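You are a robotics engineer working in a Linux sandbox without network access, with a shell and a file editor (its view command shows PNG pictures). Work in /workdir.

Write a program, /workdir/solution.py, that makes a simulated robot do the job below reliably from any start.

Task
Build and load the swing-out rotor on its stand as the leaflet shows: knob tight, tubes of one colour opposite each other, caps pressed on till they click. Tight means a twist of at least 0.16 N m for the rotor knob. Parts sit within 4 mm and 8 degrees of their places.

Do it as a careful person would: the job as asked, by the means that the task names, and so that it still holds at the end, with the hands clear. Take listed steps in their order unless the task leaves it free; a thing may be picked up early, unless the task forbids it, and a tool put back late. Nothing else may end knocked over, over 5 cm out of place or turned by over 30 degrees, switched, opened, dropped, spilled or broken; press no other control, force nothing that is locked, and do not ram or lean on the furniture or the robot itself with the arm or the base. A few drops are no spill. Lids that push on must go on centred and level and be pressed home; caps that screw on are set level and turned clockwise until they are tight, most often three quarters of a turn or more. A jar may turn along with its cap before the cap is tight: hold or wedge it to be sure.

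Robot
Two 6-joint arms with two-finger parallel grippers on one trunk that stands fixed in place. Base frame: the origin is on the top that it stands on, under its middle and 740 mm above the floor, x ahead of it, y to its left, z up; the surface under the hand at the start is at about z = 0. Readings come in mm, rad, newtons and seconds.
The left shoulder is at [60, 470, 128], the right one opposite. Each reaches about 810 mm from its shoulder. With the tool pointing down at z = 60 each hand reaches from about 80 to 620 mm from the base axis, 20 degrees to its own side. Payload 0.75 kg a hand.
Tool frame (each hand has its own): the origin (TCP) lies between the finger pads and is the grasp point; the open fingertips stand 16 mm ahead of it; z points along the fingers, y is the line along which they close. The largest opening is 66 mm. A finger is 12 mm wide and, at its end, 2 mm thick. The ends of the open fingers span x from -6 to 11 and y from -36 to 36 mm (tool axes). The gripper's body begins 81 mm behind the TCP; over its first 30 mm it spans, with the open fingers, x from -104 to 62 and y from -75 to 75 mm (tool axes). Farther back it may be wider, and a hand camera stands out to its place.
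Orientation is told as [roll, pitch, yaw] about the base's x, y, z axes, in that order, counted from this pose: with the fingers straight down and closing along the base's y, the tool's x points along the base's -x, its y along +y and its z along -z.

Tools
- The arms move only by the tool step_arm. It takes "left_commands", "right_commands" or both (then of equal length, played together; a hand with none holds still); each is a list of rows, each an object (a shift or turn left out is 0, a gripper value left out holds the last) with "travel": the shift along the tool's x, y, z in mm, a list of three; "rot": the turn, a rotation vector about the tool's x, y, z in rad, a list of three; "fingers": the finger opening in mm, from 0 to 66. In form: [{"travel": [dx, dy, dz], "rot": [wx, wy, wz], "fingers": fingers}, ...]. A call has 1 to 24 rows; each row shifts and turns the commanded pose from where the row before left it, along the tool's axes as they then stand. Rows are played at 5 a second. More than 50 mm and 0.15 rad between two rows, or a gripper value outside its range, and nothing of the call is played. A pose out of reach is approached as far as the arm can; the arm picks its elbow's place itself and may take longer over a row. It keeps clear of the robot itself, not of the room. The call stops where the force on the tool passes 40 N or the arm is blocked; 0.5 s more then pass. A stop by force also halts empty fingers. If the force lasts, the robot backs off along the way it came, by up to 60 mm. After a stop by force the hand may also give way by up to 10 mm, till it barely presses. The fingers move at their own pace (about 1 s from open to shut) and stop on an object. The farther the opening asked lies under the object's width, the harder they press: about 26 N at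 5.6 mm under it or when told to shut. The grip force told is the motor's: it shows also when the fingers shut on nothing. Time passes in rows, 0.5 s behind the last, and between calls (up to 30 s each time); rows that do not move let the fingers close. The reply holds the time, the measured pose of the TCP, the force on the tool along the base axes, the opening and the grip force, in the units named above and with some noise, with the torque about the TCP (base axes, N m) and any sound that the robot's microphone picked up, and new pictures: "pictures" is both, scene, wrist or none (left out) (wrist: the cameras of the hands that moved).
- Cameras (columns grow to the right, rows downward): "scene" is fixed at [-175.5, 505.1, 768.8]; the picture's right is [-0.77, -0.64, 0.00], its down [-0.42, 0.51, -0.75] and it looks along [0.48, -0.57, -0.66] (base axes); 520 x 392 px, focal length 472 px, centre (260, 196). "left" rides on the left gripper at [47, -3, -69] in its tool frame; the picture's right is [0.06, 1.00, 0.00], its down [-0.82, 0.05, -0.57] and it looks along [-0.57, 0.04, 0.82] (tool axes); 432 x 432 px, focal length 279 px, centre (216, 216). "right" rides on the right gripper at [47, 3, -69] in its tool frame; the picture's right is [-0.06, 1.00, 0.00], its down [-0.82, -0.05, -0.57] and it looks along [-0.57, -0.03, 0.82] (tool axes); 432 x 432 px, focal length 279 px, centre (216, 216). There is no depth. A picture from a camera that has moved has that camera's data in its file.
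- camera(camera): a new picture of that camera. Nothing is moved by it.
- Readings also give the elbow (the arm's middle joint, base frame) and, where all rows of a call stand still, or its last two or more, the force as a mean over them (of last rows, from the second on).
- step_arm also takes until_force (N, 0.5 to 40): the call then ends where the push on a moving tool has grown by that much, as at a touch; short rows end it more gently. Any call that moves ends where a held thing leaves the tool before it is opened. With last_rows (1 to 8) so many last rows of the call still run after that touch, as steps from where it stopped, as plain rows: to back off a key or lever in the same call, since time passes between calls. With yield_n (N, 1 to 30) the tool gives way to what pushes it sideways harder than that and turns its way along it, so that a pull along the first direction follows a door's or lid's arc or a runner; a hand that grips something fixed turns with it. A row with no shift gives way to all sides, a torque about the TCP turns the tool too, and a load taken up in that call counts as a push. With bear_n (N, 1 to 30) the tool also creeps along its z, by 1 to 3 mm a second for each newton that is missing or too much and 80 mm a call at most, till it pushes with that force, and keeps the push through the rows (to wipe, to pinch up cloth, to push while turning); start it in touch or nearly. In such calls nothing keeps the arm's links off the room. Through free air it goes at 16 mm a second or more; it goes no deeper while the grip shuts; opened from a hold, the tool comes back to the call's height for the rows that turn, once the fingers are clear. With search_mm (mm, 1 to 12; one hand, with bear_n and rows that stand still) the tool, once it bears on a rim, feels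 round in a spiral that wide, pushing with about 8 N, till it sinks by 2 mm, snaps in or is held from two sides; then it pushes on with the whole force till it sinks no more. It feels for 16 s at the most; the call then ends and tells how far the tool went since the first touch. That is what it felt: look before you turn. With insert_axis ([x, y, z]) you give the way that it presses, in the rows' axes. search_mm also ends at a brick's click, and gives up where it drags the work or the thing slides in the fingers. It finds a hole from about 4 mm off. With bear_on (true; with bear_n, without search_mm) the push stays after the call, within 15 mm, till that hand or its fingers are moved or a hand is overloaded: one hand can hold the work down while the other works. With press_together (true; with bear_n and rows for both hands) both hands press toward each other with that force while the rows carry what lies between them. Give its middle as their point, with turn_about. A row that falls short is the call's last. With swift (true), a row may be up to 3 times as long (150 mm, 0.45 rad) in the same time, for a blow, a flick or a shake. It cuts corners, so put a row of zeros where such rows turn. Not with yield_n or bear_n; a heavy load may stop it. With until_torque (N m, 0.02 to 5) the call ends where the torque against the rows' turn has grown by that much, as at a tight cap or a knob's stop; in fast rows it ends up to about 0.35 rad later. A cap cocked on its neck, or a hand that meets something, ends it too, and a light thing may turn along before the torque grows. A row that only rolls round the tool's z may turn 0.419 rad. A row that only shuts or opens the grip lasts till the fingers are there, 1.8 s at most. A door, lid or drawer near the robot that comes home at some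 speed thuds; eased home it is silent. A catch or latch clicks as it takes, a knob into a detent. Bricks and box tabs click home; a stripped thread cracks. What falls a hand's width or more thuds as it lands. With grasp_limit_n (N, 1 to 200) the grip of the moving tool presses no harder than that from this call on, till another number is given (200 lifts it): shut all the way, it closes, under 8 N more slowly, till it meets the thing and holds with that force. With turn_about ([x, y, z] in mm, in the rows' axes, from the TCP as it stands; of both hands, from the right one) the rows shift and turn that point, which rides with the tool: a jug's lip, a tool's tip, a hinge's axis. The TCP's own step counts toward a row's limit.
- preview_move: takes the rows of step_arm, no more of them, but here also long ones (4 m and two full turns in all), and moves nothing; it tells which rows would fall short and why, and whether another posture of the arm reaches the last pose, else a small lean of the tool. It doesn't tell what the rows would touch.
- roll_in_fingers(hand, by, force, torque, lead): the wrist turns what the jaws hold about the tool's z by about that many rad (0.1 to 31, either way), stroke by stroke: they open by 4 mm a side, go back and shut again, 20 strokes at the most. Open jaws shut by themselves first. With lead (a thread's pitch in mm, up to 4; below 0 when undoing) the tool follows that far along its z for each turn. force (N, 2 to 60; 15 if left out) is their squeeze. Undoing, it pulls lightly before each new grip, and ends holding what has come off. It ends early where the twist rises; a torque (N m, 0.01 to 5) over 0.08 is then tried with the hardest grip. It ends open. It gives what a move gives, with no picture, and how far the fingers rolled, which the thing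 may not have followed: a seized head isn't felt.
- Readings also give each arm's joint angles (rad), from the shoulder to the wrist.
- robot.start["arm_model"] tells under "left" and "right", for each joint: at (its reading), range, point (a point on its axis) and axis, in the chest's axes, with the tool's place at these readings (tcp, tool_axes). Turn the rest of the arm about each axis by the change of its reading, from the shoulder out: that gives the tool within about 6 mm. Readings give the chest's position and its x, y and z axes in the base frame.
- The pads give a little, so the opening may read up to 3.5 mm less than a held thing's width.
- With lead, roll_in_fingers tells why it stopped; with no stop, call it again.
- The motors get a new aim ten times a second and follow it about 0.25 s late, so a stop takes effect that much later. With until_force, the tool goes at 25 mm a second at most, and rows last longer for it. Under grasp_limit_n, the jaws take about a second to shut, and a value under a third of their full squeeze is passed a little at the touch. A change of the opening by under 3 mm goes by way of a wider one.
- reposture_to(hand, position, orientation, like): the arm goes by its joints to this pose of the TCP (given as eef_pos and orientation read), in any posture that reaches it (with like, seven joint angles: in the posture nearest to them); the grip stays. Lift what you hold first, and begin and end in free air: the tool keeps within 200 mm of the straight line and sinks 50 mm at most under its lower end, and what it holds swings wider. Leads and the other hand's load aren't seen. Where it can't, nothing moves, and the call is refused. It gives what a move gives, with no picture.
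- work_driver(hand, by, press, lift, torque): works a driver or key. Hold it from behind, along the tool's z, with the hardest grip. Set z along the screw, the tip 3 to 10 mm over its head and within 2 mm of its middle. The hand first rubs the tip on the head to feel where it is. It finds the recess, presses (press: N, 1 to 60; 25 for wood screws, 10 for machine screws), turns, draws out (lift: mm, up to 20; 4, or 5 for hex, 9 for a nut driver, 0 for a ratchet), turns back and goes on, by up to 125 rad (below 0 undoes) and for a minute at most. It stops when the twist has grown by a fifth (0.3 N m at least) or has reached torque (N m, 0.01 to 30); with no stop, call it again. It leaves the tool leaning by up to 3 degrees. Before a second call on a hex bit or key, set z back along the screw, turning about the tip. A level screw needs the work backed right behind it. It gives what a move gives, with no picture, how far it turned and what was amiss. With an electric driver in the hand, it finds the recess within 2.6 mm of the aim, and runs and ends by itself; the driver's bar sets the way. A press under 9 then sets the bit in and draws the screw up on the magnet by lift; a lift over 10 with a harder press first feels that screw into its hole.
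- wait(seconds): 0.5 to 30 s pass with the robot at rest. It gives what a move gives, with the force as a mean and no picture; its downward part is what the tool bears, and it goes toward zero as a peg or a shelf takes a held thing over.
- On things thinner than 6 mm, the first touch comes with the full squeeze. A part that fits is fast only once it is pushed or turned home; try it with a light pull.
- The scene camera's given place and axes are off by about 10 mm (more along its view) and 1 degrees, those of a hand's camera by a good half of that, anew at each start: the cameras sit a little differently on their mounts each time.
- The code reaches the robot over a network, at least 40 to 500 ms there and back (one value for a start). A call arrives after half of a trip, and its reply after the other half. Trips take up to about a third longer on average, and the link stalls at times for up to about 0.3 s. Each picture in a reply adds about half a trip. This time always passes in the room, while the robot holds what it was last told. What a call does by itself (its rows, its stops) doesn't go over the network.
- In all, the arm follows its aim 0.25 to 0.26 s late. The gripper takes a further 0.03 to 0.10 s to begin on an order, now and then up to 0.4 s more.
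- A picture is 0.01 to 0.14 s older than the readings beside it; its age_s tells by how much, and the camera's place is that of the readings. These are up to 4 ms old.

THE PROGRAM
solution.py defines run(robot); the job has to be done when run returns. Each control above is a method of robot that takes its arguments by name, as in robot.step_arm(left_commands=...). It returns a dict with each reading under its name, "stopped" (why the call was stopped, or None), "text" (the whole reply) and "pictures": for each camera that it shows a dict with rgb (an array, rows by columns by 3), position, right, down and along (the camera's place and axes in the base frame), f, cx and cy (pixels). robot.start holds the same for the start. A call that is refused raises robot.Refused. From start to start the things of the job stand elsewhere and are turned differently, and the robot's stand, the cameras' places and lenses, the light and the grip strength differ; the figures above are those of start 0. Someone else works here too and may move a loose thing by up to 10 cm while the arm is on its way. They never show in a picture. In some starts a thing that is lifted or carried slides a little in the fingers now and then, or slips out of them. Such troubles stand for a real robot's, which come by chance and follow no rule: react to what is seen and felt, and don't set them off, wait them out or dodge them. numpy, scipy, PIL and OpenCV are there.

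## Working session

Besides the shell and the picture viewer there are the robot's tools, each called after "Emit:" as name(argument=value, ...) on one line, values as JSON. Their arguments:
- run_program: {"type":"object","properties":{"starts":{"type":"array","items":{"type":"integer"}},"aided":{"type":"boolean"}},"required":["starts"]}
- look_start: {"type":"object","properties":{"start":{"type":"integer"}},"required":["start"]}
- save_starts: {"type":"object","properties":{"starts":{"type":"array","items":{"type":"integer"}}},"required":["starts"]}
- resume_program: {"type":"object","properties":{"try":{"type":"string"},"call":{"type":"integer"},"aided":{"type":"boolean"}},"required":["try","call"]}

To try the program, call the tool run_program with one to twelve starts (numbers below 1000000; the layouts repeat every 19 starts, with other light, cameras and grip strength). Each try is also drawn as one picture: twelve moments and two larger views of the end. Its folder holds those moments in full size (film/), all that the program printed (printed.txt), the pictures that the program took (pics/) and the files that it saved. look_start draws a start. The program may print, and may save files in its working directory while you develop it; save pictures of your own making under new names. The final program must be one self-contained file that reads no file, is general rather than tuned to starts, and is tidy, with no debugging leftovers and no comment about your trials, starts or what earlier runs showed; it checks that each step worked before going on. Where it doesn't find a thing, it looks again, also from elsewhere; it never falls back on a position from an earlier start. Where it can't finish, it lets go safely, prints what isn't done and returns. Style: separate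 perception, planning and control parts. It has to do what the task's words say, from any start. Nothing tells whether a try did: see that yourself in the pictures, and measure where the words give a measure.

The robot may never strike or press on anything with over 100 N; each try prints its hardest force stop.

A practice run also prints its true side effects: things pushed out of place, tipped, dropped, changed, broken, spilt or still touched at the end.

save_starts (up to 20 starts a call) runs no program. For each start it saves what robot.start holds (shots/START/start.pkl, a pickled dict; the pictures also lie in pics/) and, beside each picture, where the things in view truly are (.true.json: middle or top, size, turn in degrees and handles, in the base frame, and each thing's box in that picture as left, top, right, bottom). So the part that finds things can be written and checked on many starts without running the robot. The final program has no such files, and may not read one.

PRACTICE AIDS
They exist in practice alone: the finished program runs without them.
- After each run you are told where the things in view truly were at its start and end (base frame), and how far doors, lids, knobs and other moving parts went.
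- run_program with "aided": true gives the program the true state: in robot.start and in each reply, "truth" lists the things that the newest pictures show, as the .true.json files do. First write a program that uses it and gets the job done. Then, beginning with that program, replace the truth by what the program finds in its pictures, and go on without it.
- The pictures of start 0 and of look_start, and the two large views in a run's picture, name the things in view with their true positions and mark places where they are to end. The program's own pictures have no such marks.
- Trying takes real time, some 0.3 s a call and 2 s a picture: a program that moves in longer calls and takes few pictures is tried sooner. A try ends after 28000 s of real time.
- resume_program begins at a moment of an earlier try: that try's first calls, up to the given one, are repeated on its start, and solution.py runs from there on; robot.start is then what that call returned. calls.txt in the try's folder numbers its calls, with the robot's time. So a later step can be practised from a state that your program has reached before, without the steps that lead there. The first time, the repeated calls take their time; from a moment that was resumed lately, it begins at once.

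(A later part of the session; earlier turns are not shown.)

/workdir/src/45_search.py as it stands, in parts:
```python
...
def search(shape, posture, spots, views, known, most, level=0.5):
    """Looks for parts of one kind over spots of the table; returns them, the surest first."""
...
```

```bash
            name, self.load = self.load.shape.name, None
            raise Trouble(f"the {name} slipped out of the fingers")
        if self.reply["stopped"] and "torque grew" not in self.reply["text"]:
            raise Trouble(f"the {self.side} arm was stopped: {self.reply['stopped']}")

    def grips(self, shape):
        return -7 < self.opening - HANDLING[shape].width < 3

    def take_hold_of_command(self):
        """Gives the arm, in free air, an absolute command from which relative rows can be counted."""
        if not self.command_known:
            command = self._command_for(self.joints)
            try:
                self._read(self.robot.reposture_to(**self.model.readings.posture_request(command)))
            except self.robot.Refused:
                return
            self.command, self.relabel, self.command_known = command, np.zeros(6), True

''')
between('60','    def send(self','    def follow','''    def send(self, commands, **options):
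        """Plays joint commands as they are, one row each; tells whether all were played."""
        for first in range(0, len(commands), self.ROWS_PER_CALL):
            batch = np.array(commands[first:first + self.ROWS_PER_CALL])
            tools = self.told.tool(np.vstack([self.command, batch]) + self.relabel)
            steps = [difference(inverse(a) @ b, np.eye(4)) for a, b in zip(tools, tools[1:])]
            try:
                self._step([{"travel": step[:3].tolist(), "rot": step[3:].tolist()} for step in steps], **options)
            finally:
                if not self.reply["stopped"]:
                    self.command = batch[-1]
            if self.reply["stopped"]:
                return False
        return True

''')
sub('60',"        if free:\n            self.lags.learn","        if free and self.command_known:\n            self.lags.learn",
'''raise Trouble(f"a pose is out of the {self.side} arm's reach")''','''raise NoWay(f"a pose is out of the {self.side} arm's reach")''')
between('60','    @property\n    def twist',None,'''    def roll(self, angle, stride=0.4, **options):
        """Rolls the hand about its fingers' line; tells whether it got all the way."""
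        self.way[5] = np.sign(angle)
        goal = self.command + [0, 0, 0, 0, 0, angle]
        return self.send(np.linspace(self.command, goal, math.ceil(abs(angle) / stride) + 1)[1:], **options)

    def bear_down(self, force):
        """Winds the soft joints up until the tool presses straight down with about this force."""
        torques = self.told.jacobian(self.joints)[2] * -force
        self.way = np.where(np.abs(torques) > 200, np.sign(torques), self.way)
        self.send(np.linspace(self.command, self._command_for(self.joints) + self.SOFTNESS * torques, 4)[1:])

    def grip(self, opening):
        self._step([{"fingers": float(min(opening, WIDE_OPEN))}, self.STILL])

    def look(self):
        self._step([self.STILL], pictures="wrist")
        return View(self.model, self.reply)


''')
s=open('src/70_job.py').read()
survey=s[s.index('# Stations high'):s.index('class Job')]
open('src/65_skills.py','w').write('''# ======================================================================================
# Control: looking around and handling parts
# ======================================================================================

'''+survey+'''class Hands:
    """What the two arms can do together."""

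    # Shifts (mm) and turns (degrees) that are tried in turn when a part does not slide in.
    FUMBLES = [(0, 0, 0), (0, 0, 0), (1.2, 0, 2), (-1.2, 0, -2), (0, 1.2, -2), (0, -1.2, 2)]
    TIGHT = 0.3  # N m beyond the wrist's friction; well over the twist that the knob needs

    def __init__(self, scene, planner):
        self.scene, self.planner, self.arms = scene, planner, planner.arms

    # ---- moving and looking

    def travel(self, arm, joints, insist=True):
        if Chain.slack(joints) < -0.02:
            raise NoWay(f"a pose is out of the {arm.side} arm's reach")
        arm.take_hold_of_command()
        try:
            path = self.planner.path(arm, joints)
        except NoWay:
            if not insist:
                raise
            note('no way; parking the other arm')  #dbg
            self.park(self.planner.partner(arm), insist=False)
            path = self.planner.path(arm, joints)
        arm.follow(path, 30 if arm.load else 45)

    def travel_to(self, arm, tool, insist=True):
        self.travel(arm, arm.model.chain.solve(tool), insist)

    def park(self, arm, insist=True):
        self.travel_to(arm, station_pose(*PARKING[arm.side]), insist)

    def look(self, arm):
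        view = arm.look()
        view.screens = [self.planner.partner(arm).balls]
        return view

    def look_with_both(self):
        return [self.look(arm) for arm in self.arms]

    def survey(self):
        """Pictures of the whole table."""
        for arm in self.arms:
            self.park(arm)
        views = []
        for arm in self.arms:
            for station in SURVEY[arm.side]:
                with suppress(NoWay):
                    self.travel_to(arm, station_pose(*station))
                    views.append(self.look(arm))
            self.park(arm)
        return views

    def look_at(self, points, count, distance, elevation, ignore=()):
        """Pictures of some points from several sides."""
        views = []
        for _ in range(count):
            choices = [(cost, arm, joints) for arm in self.arms for cost, joints in self.planner.viewpoints(
                arm, points, distance, elevation, [self.planner.partner(arm).balls], ignore, [view.eye for view in views])[:1]]
            if choices:
                _, arm, joints = min(choices, key=lambda choice: choice[0])
                with suppress(NoWay):
                    self.travel(arm, joints)
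                    views.append(self.look(arm))
        return views

    # ---- gripping and letting go

    def grasp(self, way):
        arm, part = way.arm, way.part
        note('TAKE', part.shape.name, part.middle, 'lean', round(lean(part.pose) / DEG), arm.side, 'tilt', round(math.acos(-way.grasp[2, 2]) / DEG), 'cost', way.cost, 'to', way.goal[:3, 3])  #dbg
        lookout = self.planner.lookout(way)
        if lookout is None:
            self.park(self.planner.partner(arm))
        else:
            self.travel(self.planner.partner(arm), lookout)
        self.travel_to(arm, part.pose @ way.grasp @ shift(z=-STANDOFF))
        views = self.look_with_both()
        fit = self.scene.fit_loose(part, [views[self.arms.index(arm)]])
        note(' refit', difference(fit.pose, part.pose) * U6, fit.support, fit.evidence); snap('take', views, part.shape, fit.pose, self.scene.things)  #dbg
        note(' others', [(p.shape.name, round(f.support, 2), f.evidence) for p in self.scene.loose() for f in [self.scene.fit_loose(p, views)] if f.support < .5 and f.evidence > 15])  #dbg
        if fit.support < 0.45 or norm(Part(part.shape, fit.pose).middle - part.middle) > 8:
            raise Trouble(f"the {part.shape.name} is not where it was")
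        part.pose = fit.pose
        tool = part.pose @ way.grasp
        arm.grip(HANDLING[part.shape].width + 16)
        arm.glide(tool @ shift(z=-22))
        arm.glide(tool, 10)
        note(' at grasp', difference(arm.tool, tool) * U6)  #dbg
        if norm(difference(arm.tool, tool)[:3]) > 7:
            raise Trouble(f"the fingers did not get round the {part.shape.name}")
        arm.grip(0)
        note(' closed', arm.opening, arm.reply[arm.side + '_finger_force'], difference(arm.tool, tool) * U6)  #dbg
        if not arm.grips(part.shape):
            raise Trouble(f"the fingers missed the {part.shape.name}")
        arm.load, arm.hold = part, inverse(arm.tool) @ part.pose
        arm.lags.load_changed()

    def lift(self, arm):
        part = arm.load
        along = part.pose[:3, 2] if lean(part.pose) < 0.2 else UP
        arm.glide(shift(*lift_for(part) * along) @ arm.tool, 12)

    def let_go(self, arm):
        """Opens the fingers and draws them back."""
        arm.load = None
        arm.lags.load_changed()
        arm.grip(max(arm.opening, 20) + 17)
        for retreat in (arm.tool @ shift(z=-STANDOFF), shift(z=STANDOFF) @ arm.tool):
            with suppress(NoWay):
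                arm.glide(retreat)
                break
        arm.grip(WIDE_OPEN)

    def observe_load(self, arm):
        """Measures how the part sits in the fingers."""
        part, views = arm.load, self.look_with_both()
        fit = self.scene.fit_held(part, arm.tool, views)
        note('  held', difference(inverse(arm.tool) @ fit.pose, arm.hold) * U6, round(fit.support, 2), fit.evidence, arm.opening); snap('held', views, part.shape, fit.pose, self.scene.things)  #dbg
        if fit.support > 0.35:
            part.pose, arm.hold = fit.pose, inverse(arm.tool) @ fit.pose
        return views

    # ---- putting parts in their places

    def carry_to(self, arm, pose, pace=10.0, free=True):
        """Moves the held part straight to a pose; returns how far off it ends."""
        arm.glide(pose @ inverse(arm.hold), pace, free)
        note('  moved', round(pose[2, 3], 1), difference(arm.load.pose, pose) * U6, 'F', arm.reply[arm.side + '_force'])  #dbg
        return arm.load.foot - pose[:3, 3]

    def bring_over(self, way):
        """Carries the part over its goal; returns the transfer as corrected by what is seen there."""
        arm = way.arm
        if way.seat and way.part.shape is KNOB:
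            wrist = arm.model.chain.solve(way.goal @ inverse(arm.hold))[5]
            way = replace(way, goal=way.goal @ turn("z", wrist + WRIST_STROKE))
        self.travel_to(arm, shift(z=way.hover) @ way.goal @ inverse(arm.hold))
        views = self.observe_load(arm)
        if way.seat:
            on_seat = inverse(way.seat.pose) @ way.goal
            self.scene.refit_mounted(way.seat, views)
            way = replace(way, goal=way.seat.pose @ on_seat)
        if norm(difference(inverse(arm.hold), way.grasp)[3:]) > 7 * DEG:
            name, way = way.part.shape.name, None if way.part.shape is KNOB and way.seat else self.planner.adapted(way)
            if way is None:
                raise NoWay(f"the {name} has turned too far in the fingers")
            self.travel_to(arm, shift(z=way.hover) @ way.goal @ inverse(arm.hold))
            self.observe_load(arm)
        return way

    def put_down(self, way):
        way = self.bring_over(way)
        self.carry_to(way.arm, shift(z=way.hover - 20) @ way.goal)
        self.carry_to(way.arm, shift(z=-1.5) @ way.goal, 5, free=False)
        self.let_go(way.arm)
        way.part.pose = way.goal
        fit = self.scene.fit_loose(way.part, self.look_with_both())
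        note(' PUT', difference(fit.pose, way.goal) * U6, fit.support)  #dbg
        if fit.support < 0.45:
            raise Trouble(f"the {way.part.shape.name} did not stay where it was put")
        way.part.pose = fit.pose

    def slide_in(self, arm, goal):
        """Lowers the held part into its place; tells whether it went all the way."""
        handling = HANDLING[arm.load.shape]
        for _ in range(3):
            self.carry_to(arm, shift(z=handling.hover - 8) @ goal)
            if norm(self.carry_to(arm, shift(z=handling.entry + 4) @ goal, 8)[:2]) < 1.3:
                break
            self.carry_to(arm, shift(z=handling.hover) @ goal)
        for height in sorted({max(handling.entry - 11, handling.release), min(handling.entry, 16), handling.release}, reverse=True):
            if self.carry_to(arm, shift(z=height) @ goal, 8, free=False)[2] > 7:
                return False
        self.observe_load(arm)
        if arm.load.foot[2] - goal[2, 3] > handling.release + 3.5:
            self.carry_to(arm, shift(z=handling.release - 3) @ goal, 8, free=False)
        return arm.load.foot[2] - goal[2, 3] < handling.release + 5

    def insert(self, way):
        way = self.bring_over(way)
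        for x, y, spin in self.FUMBLES:
            if self.slide_in(way.arm, shift(x, y) @ way.goal @ turn("z", spin * DEG)):
                return way
            note(' BLOCKED')  #dbg
            self.carry_to(way.arm, shift(z=way.hover) @ way.goal, free=False)
            way = self.bring_over(way)
        raise Trouble(f"the {way.part.shape.name} does not go into its place")

    def screw_down(self, arm):
        """Turns the gripped knob clockwise, stroke by stroke; tells whether it became tight."""
        friction = 0.12
        for _ in range(10):
            if arm.roll(WRIST_STROKE - arm.joints[5], 0.15, until_torque=0.2):
                friction = min(arm.twist, friction + 0.04)
                note('stroke', arm.twist, arm.load.foot - self.scene.stand.foot)  #dbg
            else:
                for _ in range(12):
                    arm.roll(0.035)
                    note(' step', arm.twist, friction)  #dbg
                    if arm.twist > max(friction, 0.08) + self.TIGHT:
                        return True
            knob, arm.load = arm.load, None
            arm.grip(52)
            arm.roll(-WRIST_STROKE - arm.joints[5])
            arm.load, arm.hold = knob, inverse(arm.tool) @ knob.pose
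            arm.grip(0)
        return False

    def press_home(self, arm, clicks):
        """Presses the gripped cap harder and harder; tells whether it clicked."""
        for force in (12, 17, 22, 27, 32):
            if arm.clicks == clicks:
                arm.bear_down(force)
                note(' press', force, arm.load.foot - arm.load.seat.foot, arm.reply[arm.side + '_force'])  #dbg
        arm.bear_down(0)
        return arm.clicks > clicks

    def finish_mounting(self, way, clicks):
        """Fastens the gripped part if it needs that, lets go, and sees whether it sits right."""
        arm, part = way.arm, way.part
        part.seat = way.seat
        if part.shape is KNOB:
            part.fastened = self.screw_down(arm)
        if part.shape is CAP:
            part.fastened = self.press_home(arm, clicks)
        self.let_go(arm)
        views = self.look_with_both()
        for _ in range(2):
            part.pose, part.seat = way.goal, None
            if self.scene.settle_on(part, way.seat, views, 0.45) and part.seat:
                part.fastened &= part.foot[2] - way.goal[2, 3] < 2.5
                return
            views = self.look_at(part.top[None], 3, 200, 45 * DEG, [part])
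        part.fastened = False
        raise Trouble(f"the {part.shape.name} does not sit right")

    def carry_out(self, way):
        """Takes a part to its goal; if that fails with the part in hand, puts it back."""
        arm, origin = way.arm, way.part.pose
        self.grasp(way)
        clicks = arm.clicks
        if way.part.seat is None:
            try:
                self.lift(arm)
                if way.seat is None:
                    return self.put_down(way)
                way = self.insert(way)
            except Trouble as trouble:
                note('TROUBLE in hand' if arm.load else 'TROUBLE', trouble)  #dbg
                if arm.load:
                    self.put_away(replace(way, goal=origin, seat=None))
                raise
        self.finish_mounting(way, clicks)

    def put_away(self, way):
        """Leaves the held part at the goal of this transfer, or else anywhere on the table."""
        with suppress(NoWay):
            way.arm.glide(shift(z=20) @ way.arm.tool)
        for goal in [way.goal] + self.planner.resting_goals(way.part):
            choice = self.planner.adapted(replace(way, goal=goal))
            with suppress(NoWay):
                if choice:
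                    return self.put_down(choice)

    def stand_clear(self):
        """Frees both hands and parks them."""
        for arm in self.arms:
            if arm.opening < WIDE_OPEN - 3:
                self.let_go(arm)
        for arm in self.arms:
            self.park(arm)


''')
open('src/70_job.py','w').write('''# ======================================================================================
# The job
# ======================================================================================

class Job:
    """Works through the leaflet, one part at a time, and looks again whenever a step goes wrong."""

    MOST_STEPS = 70
    MOST_TROUBLES = 16

    def __init__(self, robot):
        self.robot = robot
        self.arms = [Arm(robot, side) for side in SIDES]
        self.scene = Scene([arm.model for arm in self.arms])
        self.planner = Planner(self.scene, self.arms)
        self.hands = Hands(self.scene, self.planner)

    def take_stock(self):
        """Finds all parts, if need be by looking into the corners that the survey leaves out."""
        scene = self.scene
        views = self.hands.survey()
        if scene.stand is None:
            scene.learn(views)
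        else:
            scene.update(views)
        visited = []
        while scene.missing() and len(visited) < 6:
            note('missing', [s.name for s in scene.missing()])  #dbg
            corner = self.planner.blind_spot(scene.unseen_floor(views), visited)
            visited.append(corner)
            views += self.hands.look_at(corner[None], 3, 290, 60 * DEG)
            scene.update(views)
        note('STOCK', [(p.shape.name, *p.middle.round().astype(int).tolist(), round(lean(p.pose) / DEG)) for p in scene.loose()])  #dbg
        if scene.missing():
            raise Trouble("not found: " + ", ".join(shape.name for shape in scene.missing()))

    def next_transfer(self):
        """What to do next, or None when the job is done."""
        for part in self.scene.unfastened():
            offset = next(offsets[0] for shapes, _, offsets in LEAFLET_STEPS if part.shape in shapes)
            way = self.planner.transfer(part, part.seat.pose @ offset, part.seat)
            if way is None:
                raise NoWay(f"the {part.shape.name} cannot be gripped")
            return way
        places = self.scene.open_places()
        return self.planner.next_transfer(places) if places else None

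    def work(self, stock_known=False):
        troubles = 0
        for _ in range(self.MOST_STEPS):
            way = None
            try:
                if not stock_known:
                    self.hands.stand_clear()
                    self.take_stock()
                    stock_known = True
                way = self.next_transfer()
                if way is None:
                    return
                self.hands.carry_out(way)
            except (Trouble, self.robot.Refused) as trouble:
                print("Trouble:", trouble)
                stock_known, troubles = False, troubles + 1
                if way:
                    self.planner.mishaps[way.arm] += [way.part.pose @ way.grasp, way.goal @ way.grasp]
                if troubles > self.MOST_TROUBLES:
                    return

    def undone(self):
        """What is left to do, in words."""
        counts = [(shape.number - len(self.scene.mounted(shape)), shape) for shapes, _, _ in LEAFLET_STEPS for shape in shapes]
        return ([f"{count} x {shape.name} not in place" for count, shape in counts if count]
                + [f"{part.shape.name} not fastened" for part in self.scene.unfastened()])


def run(robot):
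    job = Job(robot)
    try:
        job.work()
    finally:
        with suppress(Trouble, robot.Refused):
            job.hands.stand_clear()
        print("Not done: " + "; ".join(job.undone()) if job.undone() else "The rotor is built and loaded.")
''')
sub('00',"import math\n","import math\nfrom contextlib import suppress\n")
sub('50',"    def path(self","""    def blind_spot(self, unseen, visited):
        \"\"\"The middle of the largest patch of unseen spots within reach; failing that, the stand's foot.\"\"\"
        shoulders = [arm.model.chain.shoulder[:3, 3] for arm in self.arms]
        unseen = unseen[cdist(unseen, shoulders).min(axis=1) < 700]
        for point in visited:
            unseen = unseen[norm(unseen - point) > 130]
        if len(unseen) == 0:
            return self.scene.stand.foot + [0, 0, 20]
        return unseen[np.argmax(np.sum(cdist(unseen, unseen) < 110, axis=1))]

    def path(self""")
# ---------------- shim
sub('dev/shim.py',"j.things","j.scene.things","('way','hold','command','command_known')","('way','hold','command','command_known','relabel')",
";S['ymax']=j.scene.spots[:,1].max()","",";j.scene.spots=j.scene.spots[j.scene.spots[:,1]<=S['ymax']]","",
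"    p=Part(shape,pose);R=[]","    if not views: return\n    p=Part(shape,pose);R=[]",
"_T0=_time.time()\n","_T0=_time.time()\nJob.MOST_TROUBLES=6\n")
E
./build.sh; cat > /tmp/t.py <<'E'
exec(open('/workdir/dev/lib.py').read())
def note(*a): pass
for run in ('014_start2','014_start15','014_start6'):
    j=state(run,69);P=j.planner;out=[]
    while True:
        t=time.time();w=j.next_transfer()
        if not w: break
        t1=time.time();a=w.arm;h=P.partner(a);q=P.lookout(w);n=[]
        def go(arm,q):
            try: n.append(len(P.path(arm,q)))
            except NoWay: n.append('X')
            arm.joints=q
        go(h,q if q is not None else h.model.chain.solve(station_pose(*PARKING[h.side])));S=a.model.chain.solve
        go(a,S(w.part.pose@w.grasp@shift(z=-60)));a.joints=S(shift(z=lift_for(w.part))@w.part.pose@w.grasp);a.load=w.part;a.hold=inverse(w.grasp);a.opening=HANDLING[w.part.shape].width
        go(a,S(shift(z=w.hover)@w.goal@w.grasp));a.load=None;a.opening=66;a.joints=S(w.goal@w.grasp@shift(z=-60));w.part.pose=w.goal;w.part.seat=w.seat;w.part.fastened=True
        out.append(f"{w.part.shape.name[:3]}{'' if w.seat else '*'} {a.side[0]} c{w.cost:.1f} {n} {'nohelp' if q is None else ''} {t1-t:.1f}+{time.time()-t1:.1f}s")
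    print(run,' | '.join(out))
E
OMP_NUM_THREADS=1 python /tmp/t.py
```

```text
2146 solution.py
014_start2 ada* r c1.4 [1, 1, 2]  0.3+0.3s | buc* r c1.1 [1, 2, 1]  0.6+0.2s | kno* r c1.4 [1, 1, 3]  0.2+1.6s | col* r c1.9 [1, 3, 2]  0.2+0.8s | rot l c2.6 [2, 1, 2]  0.5+0.6s | col r c1.5 [1, 2, 2]  0.2+0.8s | kno r c1.4 [1, 2, 2]  0.1+0.5s | buc r c2.2 [1, 1, 3]  6.4+5.1s | buc r c2.0 [1, 1, 3]  4.3+1.4s | buc r c1.4 [1, 2, 2]  1.8+0.4s | buc r c1.4 [3, 2, 2]  0.5+0.6s | ada r c2.0 [1, 1, 2]  3.3+1.4s | ada r c1.5 [2, 2, 2]  2.1+0.4s | ada r c1.2 [1, 2, 2]  1.1+0.4s | ada r c1.2 [2, 1, 2]  0.3+0.5s | red l c2.5 [1, 1, 2]  3.6+0.9s | blu r c2.7 [1, 1, 3]  2.3+1.0s | blu r c2.5 [1, 2, 1]  1.2+0.1s | red r c3.6 [1, 1, 2]  0.3+0.2s | cap r c2.2 [1, 1, 2]  2.3+1.0s | cap r c1.4 [1, 2, 2]  1.5+0.5s | cap r c1.2 [1, 2, 2]  0.7+0.6s | cap r c1.2 [1, 2, 2]  0.2+0.6s
014_start15 buc* r c1.1 [1, 1, 2]  0.6+0.1s | buc* r c1.1 [2, 2, 1]  0.6+0.3s | rot l c3.6 [1, 2, 2]  0.4+2.0s | col r c1.4 [1, 2, 2]  0.2+0.5s | kno r c1.3 [1, 2, 2]  0.1+0.2s | buc r c1.5 [2, 1, 3]  7.0+2.0s | buc r c1.5 [1, 2, 3]  4.1+1.8s | buc r c2.1 [1, 1, 3]  1.9+1.2s | buc r c1.4 [1, 2, 2]  0.5+0.4s | ada r c1.4 [1, 2, 2]  3.2+0.4s | ada r c1.3 [1, 1, 3]  2.1+1.1s | ada r c1.2 [2, 2, 2]  1.0+0.3s | ada r c1.2 [1, 1, 2]  0.3+0.3s | red l c3.4 [1, 1, 2]  4.1+0.9s | blu r c1.9 [1, 1, 2]  2.3+1.1s | red r c2.6 [1, 2, 2]  1.2+0.4s | blu r c1.6 [1, 2, 2]  0.3+0.2s | cap r c1.3 [1, 1, 2]  2.6+0.3s | cap r c1.3 [1, 2, 2]  1.5+0.7s | cap r c1.1 [3, 2, 2]  0.7+0.5s | cap r c1.2 [1, 1, 2]  0.2+0.5s
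014_start6 buc* r c1.1 [1, 1, 2]  0.5+0.1s | buc* r c1.2 [1, 2, 2]  0.6+0.5s | cap* r c1.1 [1, 1, 2] nohelp 0.2+0.2s | rot r c3.5 [1, 2, 2]  0.4+0.5s | col r c1.6 [1, 2, 2]  0.2+0.4s | kno r c1.2 [1, 2, 2]  0.1+0.2s | buc r c1.5 [1, 2, 3]  6.2+1.3s | buc r c1.5 [1, 2, 2]  3.9+0.7s | buc r c1.4 [1, 2, 2]  1.8+0.3s | buc r c1.4 [1, 1, 2]  0.4+0.2s | ada r c1.3 [2, 1, 2]  3.6+1.1s | ada r c1.3 [1, 2, 2]  2.1+0.3s | ada r c1.2 [2, 2, 2]  0.9+0.4s | ada r c1.3 [1, 1, 2]  0.2+0.2s | red r c2.6 [1, 1, 2]  4.1+0.2s | blu r c1.6 [1, 1, 2]  2.5+0.2s | blu r c1.6 [1, 2, 2]  1.2+0.2s | red r c2.0 [1, 2, 1]  0.3+0.1s | cap r c1.3 [1, 2, 2]  2.4+0.3s | cap r c1.4 [1, 2, 3]  1.3+1.1s | cap r c1.1 [2, 2, 2]  0.6+0.7s | cap r c1.5 [1, 1, 2]  0.2+0.3s
```

```bash
cd /workdir; cp /tmp/t.py dev/dryplan.py; git init -q 2>/dev/null; printf 'runs\nshots\nexp/*.pkl\nv\npics\n__pycache__\n' > .gitignore; git add -A >/dev/null 2>&1; git commit -qm "architecture" 2>&1 | tail -1
```

```text
bash: line 85: git: command not found
```

Emit:
run_program(starts=[15,2,4,6,9,17])

```text
start 15: the program ran to its end; ended at 2707 s after 1408 calls; force stops 5, the hardest at 40 N; side effects: none; picture: runs/015_start15/film.png
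truly, at the start (base frame, mm): rotor middle [395.0, 153.0, 19.0], turned 3.0 degrees; brass collar middle [165.0, -53.0, 6.0], turned 89.0 degrees; rotor bucket middle [158.0, -159.0, 45.0], turned -147.0 degrees; tube adapter middle [210.0, -268.0, 50.0], turned -31.0 degrees; red sample tube middle [248.0, 174.0, 65.0], turned -87.0 degrees; rotor bucket middle [374.0, -12.0, 45.0], turned -68.0 degrees; tube adapter middle [204.0, -511.0, 50.0], turned -64.0 degrees; blue sample tube middle [252.0, 90.0, 65.0], turned -87.0 degrees; rotor bucket middle [324.0, -117.0, 45.0], turned -157.0 degrees; tube adapter middle [471.0, -307.0, 50.0], turned -119.0 degrees; red sample tube middle [250.0, 132.0, 65.0], turned -87.0 degrees; rotor bucket middle [300.0, -194.0, 45.0], turned -72.0 degrees; tube adapter middle [342.0, -428.0, 50.0], turned -77.0 degrees; blue sample tube middle [254.0, 48.0, 65.0], turned -87.0 degrees; rotor knob middle [287.0, -280.0, 14.0], turned 112.0 degrees; bucket cap middle [253.0, -422.0, 28.0], turned -32.0 degrees
truly, at the end (base frame, mm): rotor middle [397.0, -140.0, 95.0], turned 92.0 degrees; brass collar middle [397.0, -140.0, 120.0], turned 145.0 degrees; rotor bucket middle [469.0, -136.0, 65.0], turned 3.0 degrees; tube adapter middle [325.0, -143.0, 74.0], turned 76.0 degrees; red sample tube middle [395.0, -68.0, 90.0], turned -131.0 degrees; rotor bucket middle [398.0, -212.0, 65.0], turned 92.0 degrees; tube adapter middle [469.0, -136.0, 74.0], turned -140.0 degrees; blue sample tube middle [470.0, -137.0, 90.0], turned -121.0 degrees; rotor bucket middle [325.0, -143.0, 65.0], turned 2.0 degrees; tube adapter middle [396.0, -68.0, 74.0], turned -114.0 degrees; red sample tube middle [398.0, -214.0, 90.0], turned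 -117.0 degrees; rotor bucket middle [395.0, -68.0, 65.0], turned 92.0 degrees; tube adapter middle [398.0, -213.0, 74.0], turned -167.0 degrees; blue sample tube middle [326.0, -144.0, 90.0], turned -102.0 degrees; rotor knob middle [397.0, -140.0, 140.0], turned 158.0 degrees; bucket cap middle [395.0, -68.0, 130.0], turned -120.0 degrees

start 2: the program ran to its end; ended at 3349 s after 1493 calls; force stops 0; side effects: none; picture: runs/015_start2/film.png
truly, at the start (base frame, mm): rotor middle [413.0, 145.0, 19.0], turned -89.0 degrees; brass collar middle [288.0, -139.0, 6.0], turned -64.0 degrees; rotor bucket middle [230.0, -35.0, 45.0], turned 60.0 degrees; tube adapter middle [169.0, -313.0, 50.0], turned 90.0 degrees; red sample tube middle [200.0, 236.0, 65.0], turned -74.0 degrees; rotor bucket middle [362.0, -171.0, 45.0], turned 9.0 degrees; tube adapter middle [221.0, -113.0, 50.0], turned 51.0 degrees; blue sample tube middle [224.0, 155.0, 65.0], turned -74.0 degrees; rotor bucket middle [249.0, -221.0, 45.0], turned -113.0 degrees; tube adapter middle [429.0, -14.0, 50.0], turned 117.0 degrees; red sample tube middle [212.0, 195.0, 65.0], turned -74.0 degrees; rotor bucket middle [440.0, -500.0, 45.0], turned -122.0 degrees; tube adapter middle [512.0, -461.0, 50.0], turned -132.0 degrees; blue sample tube middle [235.0, 114.0, 65.0], turned -74.0 degrees; rotor knob middle [471.0, -127.0, 14.0], turned 99.0 degrees; bucket cap middle [428.0, -380.0, 28.0], turned 26.0 degrees
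truly, at the end (base frame, mm): rotor middle [397.0, -90.0, 95.0], turned 176.0 degrees; brass collar middle [397.0, -90.0, 120.0], turned -80.0 degrees; rotor bucket middle [333.0, -86.0, 76.0], turned 0.0 degrees; tube adapter middle [400.0, -18.0, 74.0], turned -56.0 degrees; red sample tube middle [400.0, -18.0, 90.0], turned -76.0 degrees; rotor bucket middle [393.0, -163.0, 65.0], turned 86.0 degrees; tube adapter middle [393.0, -163.0, 74.0], turned 151.0 degrees; blue sample tube middle [468.0, -94.0, 90.0], turned -107.0 degrees; rotor bucket middle [469.0, -95.0, 65.0], turned 177.0 degrees; tube adapter middle [334.0, -86.0, 85.0], turned -17.0 degrees; red sample tube middle [393.0, -164.0, 90.0], turned -47.0 degrees; rotor bucket middle [400.0, -19.0, 65.0], turned -93.0 degrees; tube adapter middle [468.0, -94.0, 74.0], turned -150.0 degrees; blue sample tube middle [333.0, -87.0, 101.0], turned -57.0 degrees; rotor knob middle [397.0, -90.0, 140.0], turned -11.0 degrees; bucket cap middle [333.0, -86.0, 141.0], turned -157.0 degrees

start 4: the program ran to its end; ended at 3202 s after 2025 calls; force stops 2, the hardest at 40 N; side effects: none; picture: runs/015_start4/film.png
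truly, at the start (base frame, mm): rotor middle [311.0, 126.0, 19.0], turned -111.0 degrees; brass collar middle [111.0, -278.0, 6.0], turned -13.0 degrees; rotor bucket middle [235.0, -377.0, 45.0], turned 79.0 degrees; tube adapter middle [328.0, -499.0, 50.0], turned 144.0 degrees; red sample tube middle [105.0, 129.0, 65.0], turned -88.0 degrees; rotor bucket middle [199.0, -181.0, 19.0], turned 180.0 degrees; tube adapter middle [510.0, -480.0, 50.0], turned 22.0 degrees; blue sample tube middle [108.0, 45.0, 65.0], turned -88.0 degrees; rotor bucket middle [126.0, -183.0, 45.0], turned -83.0 degrees; tube adapter middle [255.0, -446.0, 50.0], turned -97.0 degrees; red sample tube middle [106.0, 87.0, 65.0], turned -88.0 degrees; rotor bucket middle [225.0, -57.0, 45.0], turned 128.0 degrees; tube adapter middle [372.0, -69.0, 50.0], turned 174.0 degrees; blue sample tube middle [109.0, 3.0, 65.0], turned -88.0 degrees; rotor knob middle [104.0, -105.0, 14.0], turned -47.0 degrees; bucket cap middle [251.0, -214.0, 28.0], turned 71.0 degrees
truly, at the end (base frame, mm): rotor middle [297.0, -140.0, 95.0], turned 180.0 degrees; brass collar middle [297.0, -140.0, 120.0], turned 121.0 degrees; rotor bucket middle [299.0, -67.0, 65.0], turned 90.0 degrees; tube adapter middle [299.0, -67.0, 74.0], turned 121.0 degrees; red sample tube middle [368.0, -142.0, 90.0], turned -152.0 degrees; rotor bucket middle [297.0, -213.0, 65.0], turned -90.0 degrees; tube adapter middle [297.0, -213.0, 74.0], turned 83.0 degrees; blue sample tube middle [299.0, -67.0, 90.0], turned -121.0 degrees; rotor bucket middle [369.0, -142.0, 65.0], turned 0.0 degrees; tube adapter middle [227.0, -141.0, 74.0], turned -40.0 degrees; red sample tube middle [227.0, -142.0, 90.0], turned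 -58.0 degrees; rotor bucket middle [226.0, -141.0, 65.0], turned 0.0 degrees; tube adapter middle [368.0, -142.0, 74.0], turned 173.0 degrees; blue sample tube middle [297.0, -214.0, 90.0], turned -133.0 degrees; rotor knob middle [297.0, -140.0, 140.0], turned -166.0 degrees; bucket cap middle [226.0, -141.0, 130.0], turned 116.0 degrees

start 6: the program ran to its end; ended at 2971 s after 1753 calls; force stops 2, the hardest at 40 N; side effects: none; picture: runs/015_start6/film.png
truly, at the start (base frame, mm): rotor middle [406.0, 133.0, 19.0], turned 92.0 degrees; brass collar middle [384.0, -398.0, 6.0], turned -62.0 degrees; rotor bucket middle [142.0, -136.0, 45.0], turned 50.0 degrees; tube adapter middle [211.0, -552.0, 50.0], turned -6.0 degrees; red sample tube middle [216.0, 147.0, 65.0], turned -128.0 degrees; rotor bucket middle [372.0, -61.0, 45.0], turned -134.0 degrees; tube adapter middle [162.0, -224.0, 50.0], turned 107.0 degrees; blue sample tube middle [165.0, 81.0, 65.0], turned -128.0 degrees; rotor bucket middle [423.0, -219.0, 45.0], turned -96.0 degrees; tube adapter middle [305.0, -27.0, 50.0], turned -7.0 degrees; red sample tube middle [191.0, 114.0, 65.0], turned -128.0 degrees; rotor bucket middle [249.0, -207.0, 45.0], turned 172.0 degrees; tube adapter middle [370.0, -472.0, 50.0], turned -137.0 degrees; blue sample tube middle [139.0, 48.0, 65.0], turned -128.0 degrees; rotor knob middle [451.0, -321.0, 14.0], turned -173.0 degrees; bucket cap middle [610.0, -402.0, 28.0], turned -75.0 degrees
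truly, at the end (base frame, mm): rotor middle [397.0, -140.0, 95.0], turned -1.0 degrees; brass collar middle [397.0, -140.0, 120.0], turned 65.0 degrees; rotor bucket middle [398.0, -69.0, 65.0], turned 89.0 degrees; tube adapter middle [326.0, -139.0, 74.0], turned 114.0 degrees; red sample tube middle [398.0, -67.0, 90.0], turned -171.0 degrees; rotor bucket middle [396.0, -212.0, 65.0], turned -91.0 degrees; tube adapter middle [469.0, -141.0, 74.0], turned -44.0 degrees; blue sample tube middle [470.0, -141.0, 90.0], turned -157.0 degrees; rotor bucket middle [326.0, -139.0, 65.0], turned -1.0 degrees; tube adapter middle [398.0, -68.0, 74.0], turned -41.0 degrees; red sample tube middle [395.0, -210.0, 90.0], turned -159.0 degrees; rotor bucket middle [470.0, -142.0, 65.0], turned -1.0 degrees; tube adapter middle [396.0, -211.0, 74.0], turned 144.0 degrees; blue sample tube middle [326.0, -139.0, 90.0], turned -142.0 degrees; rotor knob middle [397.0, -140.0, 140.0], turned -50.0 degrees; bucket cap middle [470.0, -142.0, 130.0], turned -46.0 degrees

start 9: the program ran to its end; ended at 2051 s after 1067 calls; force stops 6, the hardest at 44 N; side effects: none; picture: runs/015_start9/film.png
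truly, at the start (base frame, mm): rotor middle [372.0, 141.0, 19.0], turned -5.0 degrees; brass collar middle [246.0, -101.0, 6.0], turned -109.0 degrees; rotor bucket middle [544.0, -528.0, 45.0], turned -70.0 degrees; tube adapter middle [267.0, -515.0, 50.0], turned -10.0 degrees; red sample tube middle [191.0, 116.0, 65.0], turned -114.0 degrees; rotor bucket middle [339.0, -28.0, 45.0], turned 31.0 degrees; tube adapter middle [68.0, -291.0, 50.0], turned -19.0 degrees; blue sample tube middle [157.0, 39.0, 65.0], turned -114.0 degrees; rotor bucket middle [335.0, -198.0, 45.0], turned 22.0 degrees; tube adapter middle [175.0, -354.0, 14.0], turned 104.0 degrees; red sample tube middle [174.0, 78.0, 65.0], turned -114.0 degrees; rotor bucket middle [371.0, -367.0, 45.0], turned -96.0 degrees; tube adapter middle [182.0, -413.0, 50.0], turned -144.0 degrees; blue sample tube middle [140.0, 1.0, 65.0], turned -114.0 degrees; rotor knob middle [454.0, -67.0, 14.0], turned -106.0 degrees; bucket cap middle [416.0, -536.0, 28.0], turned 56.0 degrees
truly, at the end (base frame, mm): rotor middle [397.0, -140.0, 95.0], turned -90.0 degrees; brass collar middle [397.0, -140.0, 120.0], turned -35.0 degrees; rotor bucket middle [325.0, -140.0, 65.0], turned 0.0 degrees; tube adapter middle [326.0, -140.0, 74.0], turned 174.0 degrees; red sample tube middle [469.0, -142.0, 90.0], turned -148.0 degrees; rotor bucket middle [398.0, -212.0, 65.0], turned -90.0 degrees; tube adapter middle [395.0, -70.0, 74.0], turned -166.0 degrees; blue sample tube middle [396.0, -70.0, 90.0], turned -145.0 degrees; rotor bucket middle [468.0, -141.0, 65.0], turned -180.0 degrees; tube adapter middle [469.0, -141.0, 74.0], turned 107.0 degrees; red sample tube middle [327.0, -139.0, 90.0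], turned -142.0 degrees; rotor bucket middle [395.0, -69.0, 65.0], turned 90.0 degrees; tube adapter middle [397.0, -213.0, 74.0], turned 80.0 degrees; blue sample tube middle [397.0, -213.0, 90.0], turned -144.0 degrees; rotor knob middle [397.0, -140.0, 140.0], turned -10.0 degrees; bucket cap middle [416.0, -536.0, 28.0], turned 56.0 degrees

start 17: the program ran to its end; ended at 1532 s after 785 calls; force stops 0; side effects: none; picture: runs/015_start17/film.png
truly, at the start (base frame, mm): rotor middle [495.0, 240.0, 19.0], turned 0.0 degrees; brass collar middle [233.0, -27.0, 6.0], turned 132.0 degrees; rotor bucket middle [182.0, -137.0, 45.0], turned 119.0 degrees; tube adapter middle [266.0, -404.0, 50.0], turned 32.0 degrees; rotor bucket middle [329.0, 68.0, 45.0], turned -9.0 degrees; tube adapter middle [568.0, -424.0, 50.0], turned 91.0 degrees; blue sample tube middle [247.0, 130.0, 65.0], turned -91.0 degrees; rotor bucket middle [419.0, -251.0, 45.0], turned 52.0 degrees; tube adapter middle [219.0, -209.0, 50.0], turned -36.0 degrees; rotor bucket middle [492.0, -255.0, 45.0], turned 0.0 degrees; tube adapter middle [596.0, -363.0, 50.0], turned 97.0 degrees; blue sample tube middle [246.0, 88.0, 65.0], turned -91.0 degrees; rotor knob middle [300.0, -95.0, 14.0], turned -170.0 degrees; bucket cap middle [134.0, -270.0, 28.0], turned -39.0 degrees; bucket cap middle [400.0, -442.0, 28.0], turned 167.0 degrees; bucket cap middle [444.0, -368.0, 28.0], turned -92.0 degrees
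truly, at the end (base frame, mm): rotor middle [397.0, -90.0, 95.0], turned -90.0 degrees; brass collar middle [397.0, -90.0, 120.0], turned 112.0 degrees; rotor bucket middle [398.0, -162.0, 65.0], turned -91.0 degrees; tube adapter middle [326.0, -92.0, 74.0], turned -165.0 degrees; red sample tube middle [395.0, -19.0, 90.0], turned 4.0 degrees; rotor bucket middle [396.0, -18.0, 65.0], turned 90.0 degrees; tube adapter middle [470.0, -90.0, 74.0], turned 121.0 degrees; blue sample tube middle [471.0, -90.0, 90.0], turned -118.0 degrees; rotor bucket middle [469.0, -89.0, 65.0], turned -180.0 degrees; tube adapter middle [398.0, -162.0, 74.0], turned 164.0 degrees; red sample tube middle [399.0, -162.0, 90.0], turned -180.0 degrees; rotor bucket middle [326.0, -91.0, 65.0], turned 0.0 degrees; tube adapter middle [396.0, -18.0, 74.0], turned 173.0 degrees; blue sample tube middle [326.0, -93.0, 90.0], turned -118.0 degrees; rotor knob middle [397.0, -90.0, 140.0], turned -14.0 degrees; bucket cap middle [396.0, -18.0, 130.0], turned 67.0 degrees
```

```bash
cd /workdir; mkdir -p bak; cp -r src bak/src_015; cat > dev/sum.py <<'E'
import sys,glob,re
for d in sorted(glob.glob(f'/workdir/runs/{sys.argv[1]}')):
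    out=[];last=None;n=''
    for l in open(d+'/printed.txt'):
        l=l.rstrip();m=re.match(r'\[(\d+) \d+s\] (.*)',l)
        if m:
            n,t=m.groups()
            if t.startswith('TAKE'): out.append(t.split()[1][:3]+('*' if re.search(r' (-?0\.\d|[12]\d\.[058])\)$',t) and not re.search(r' 2[0-9]\.\d\)$',t) else ''))
            elif re.match(r' ?(BLOCKED|gone|missing|no way|TROUBLE in|NB)',t): out.append(f'[{n} {t.strip()[:70]}]')
        elif '!!' in l:
            t=re.sub(r'stopped in row \d+ |; the commanded pose.*|step_arm |[\[\]\'"]|, approached as far as the arm can|hand','',l.strip()[3:])
            out.append('snap' if t.endswith('heard: snap') and len(t)<18 else '<'+t[:int(sys.argv[2]) if len(sys.argv)>2 else 60]+'>')
        elif l.strip(): out.append(f'{{{n} {l[:150]}}}')
    print(d.split('/')[-1],' '.join(out),'\n')
E
python dev/sum.py '015*'
```

```text
015_start15 buc* buc* rot [126 BLOCKED] col kno <214 (right ): the torque grew by the amount asked> buc buc buc buc ada ada ada ada red blu red blu cap snap cap snap cap cap cap cap <656 (right ): the force on the tool passed its limit at 40 N> {655 Trouble: the right arm was stopped: stopped in row 3 (right hand): the force on the tool passed its limit at 40 N (the readings are from after the sto} cap cap <761 (right ): the force on the tool passed its limit at 40 N> {760 Trouble: the right arm was stopped: stopped in row 3 (right hand): the force on the tool passed its limit at 40 N (the readings are from after the sto} cap cap cap cap <904 (right ): the force on the tool passed its limit at 40 N> {903 Trouble: the right arm was stopped: stopped in row 3 (right hand): the force on the tool passed its limit at 40 N (the readings are from after the sto} cap cap <1009 (right ): the force on the tool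 passed its limit at 40 > {1008 Trouble: the right arm was stopped: stopped in row 3 (right hand): the force on the tool passed its limit at 40 N (the readings are from after the sto} cap cap cap cap <1151 (right ): the force on the tool passed its limit at 40 > {1150 Trouble: the right arm was stopped: stopped in row 3 (right hand): the force on the tool passed its limit at 40 N (the readings are from after the sto} cap cap cap {1288 Trouble: the cap does not sit right} [1363 gone cap (470.7 -139.3 127.0) 0.48 433] [1363 missing ['cap']] [1370 missing ['cap']] [1376 missing ['cap']] [1385 missing ['cap']] [1393 missing ['cap']] <1394 left  out of reach: row 14 (row 14: the arm would meet > [1399 missing ['cap']] {1405 Trouble: not found: cap} {1405 Not done: 3 x cap not in place} {1405 real 1929 cpu 266} 

015_start17 kno* rot [113 BLOCKED] col kno <201 (right ): the torque grew by the amount asked> buc buc buc buc ada ada ada ada [403 BLOCKED] [410 BLOCKED] [417 BLOCKED] red [454 BLOCKED] [461 BLOCKED] [468 BLOCKED] [478 BLOCKED] [488 BLOCKED] [495 BLOCKED] [499 TROUBLE in hand the red tube does not go into its place] {510 Trouble: the red tube does not go into its place} red blu blu red cap snap cap snap cap snap cap snap {783 The rotor is built and loaded.} {783 real 1119 cpu 156} 

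015_start2 ada* <72 left  out of reach: row 16 (row 16: the arm would meet th> buc* <refused reposture_to it found no way there; nothing moved> <92 left  out of reach: row 8 (row 8: joint 5 at its end (1 i> kno* col* rot [168 BLOCKED] col kno <259 (right ): the torque grew by the amount asked> buc buc buc buc ada ada ada [435 BLOCKED] ada red blu blu red cap snap cap snap cap snap cap cap cap cap cap cap cap cap cap {843 Trouble: the cap does not sit right} [918 gone cap (322.2 -89.9 127.6) 0.41 425] [918 missing ['cap']] [925 missing ['cap']] [931 missing ['cap']] <937 right  out of reach: row 6 (row 6: the arm would meet th> [938 missing ['cap']] [946 missing ['cap']] [952 missing ['cap']] {958 Trouble: not found: cap} [1027 missing ['cap']] [1034 missing ['cap']] [1040 missing ['cap']] <1041 left  out of reach: row 10 (row 10: the arm would meet > [1042 no way; parking the other arm] [1048 missing ['cap']] [1055 missing ['cap']] [1061 missing ['cap']] {1067 Trouble: not found: cap} [1136 missing ['cap']] [1143 missing ['cap']] [1149 missing ['cap']] <1150 left  out of reach: row 10 (row 10: the arm would meet > [1156 missing ['cap']] [1162 missing ['cap']] <refused reposture_to it found no way there; nothing moved> [1166 no way; parking the other arm] [1170 missing ['cap']] {1177 Trouble: not found: cap} [1246 missing ['cap']] [1253 missing ['cap']] [1259 missing ['cap']] <1260 left  out of reach: row 10 (row 10: the arm would meet > [1261 no way; parking the other arm] [1266 missing ['cap']] [1273 missing ['cap']] [1279 missing ['cap']] {1285 Trouble: not found: cap} [1354 missing ['cap']] [1361 missing ['cap']] [1367 missing ['cap']] [1367 no way; parking the other arm] [1368 no way; parking the other arm] [1369 no way; parking the other arm] [1370 missing ['cap']]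 [1376 missing ['cap']] [1380 no way; parking the other arm] [1381 missing ['cap']] {1387 Trouble: not found: cap} [1456 missing ['cap']] [1463 missing ['cap']] [1469 missing ['cap']] [1469 no way; parking the other arm] [1470 no way; parking the other arm] [1471 no way; parking the other arm] [1472 missing ['cap']] [1478 missing ['cap']] [1482 no way; parking the other arm] [1483 missing ['cap']] {1489 Trouble: not found: cap} {1489 Not done: 2 x cap not in place} {1489 real 2589 cpu 695} 

015_start4 buc* cap* buc* rot col kno <228 (right ): the torque grew by the amount asked> buc [254 BLOCKED] [263 BLOCKED] [272 BLOCKED] [281 BLOCKED] [293 BLOCKED] [302 BLOCKED] [306 TROUBLE in hand the bucket does not go into its place] {317 Trouble: the bucket does not go into its place} buc [406 BLOCKED] buc {432 Trouble: the bucket slipped out of the fingers} [504 gone bucket (201.8 1.0 76.4) 0.40 783] buc buc buc ada [599 BLOCKED] [606 BLOCKED] [613 BLOCKED] [620 BLOCKED] [627 BLOCKED] [634 BLOCKED] [638 TROUBLE in hand the adapter does not go into its place] {650 Trouble: the adapter does not go into its place} ada [734 BLOCKED] [741 BLOCKED] [748 BLOCKED] ada ada ada blu red red blu cap snap cap snap cap snap cap cap cap cap cap <1103 (right ): the force on the tool passed its limit at 40 > {1102 Trouble: the right arm was stopped: stopped in row 3 (right hand): the force on the tool passed its limit at 40 N (the readings are from after the sto} cap cap cap cap cap cap cap cap cap cap cap cap cap cap cap cap cap cap cap cap cap cap cap cap cap cap cap cap cap cap cap cap cap <1798 (right ): the force on the tool passed its limit at 40 > {1797 Trouble: the right arm was stopped: stopped in row 1 (right hand): the force on the tool passed its limit at 40 N (the readings are from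 after the sto} cap cap cap cap cap cap cap cap {2023 Not done: 1 x cap not in place; cap not fastened} {2023 real 2406 cpu 278} 

015_start6 buc* buc* cap* rot col kno <223 (right ): the torque grew by the amount asked> buc buc buc buc ada ada ada ada red blu blu red cap snap cap snap <595 (right ): the force on the tool passed its limit at 40 N> {594 Trouble: the right arm was stopped: stopped in row 1 (right hand): the force on the tool passed its limit at 40 N (the readings are from after the sto} cap <680 (right ): the force on the tool passed its limit at 40 N> {679 Trouble: the right arm was stopped: stopped in row 3 (right hand): the force on the tool passed its limit at 40 N (the readings are from after the sto} cap cap {779 Trouble: the fingers did not get round the cap} cap cap cap cap cap cap cap cap cap cap cap cap cap cap cap cap cap cap cap cap cap cap cap cap cap cap cap cap cap cap cap cap cap cap cap cap cap cap cap cap cap cap cap cap cap cap cap {1750 Not done: 2 x cap not in place; cap not fastened} {1750 real 2294 cpu 218} 

015_start9 buc* buc* kno* rot col kno <222 (right ): the torque grew by the amount asked> buc buc buc buc ada ada ada ada red blu blu red cap snap <562 (right ): the force on the tool passed its limit at 40 N> {561 Trouble: the right arm was stopped: stopped in row 3 (right hand): the force on the tool passed its limit at 40 N (the readings are from after the sto} cap <648 (right ): the force on the tool passed its limit at 40 N> {647 Trouble: the right arm was stopped: stopped in row 3 (right hand): the force on the tool passed its limit at 40 N (the readings are from after the sto} cap <734 (right ): the force on the tool passed its limit at 40 N> {733 Trouble: the right arm was stopped: stopped in row 3 (right hand): the force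 on the tool passed its limit at 40 N (the readings are from after the sto} cap <820 (right ): the force on the tool passed its limit at 40 N> {819 Trouble: the right arm was stopped: stopped in row 2 (right hand): the force on the tool passed its limit at 40 N (the readings are from after the sto} cap <906 (right ): the force on the tool passed its limit at 44 N> {905 Trouble: the right arm was stopped: stopped in row 3 (right hand): the force on the tool passed its limit at 44 N (the readings are from after the sto} cap <992 (right ): the force on the tool passed its limit at 40 N> {991 Trouble: the right arm was stopped: stopped in row 3 (right hand): the force on the tool passed its limit at 40 N (the readings are from after the sto} {1065 Trouble: the cap cannot be gripped} {1065 Not done: 3 x cap not in place; cap not fastened} {1065 real 1415 cpu 161} 
```

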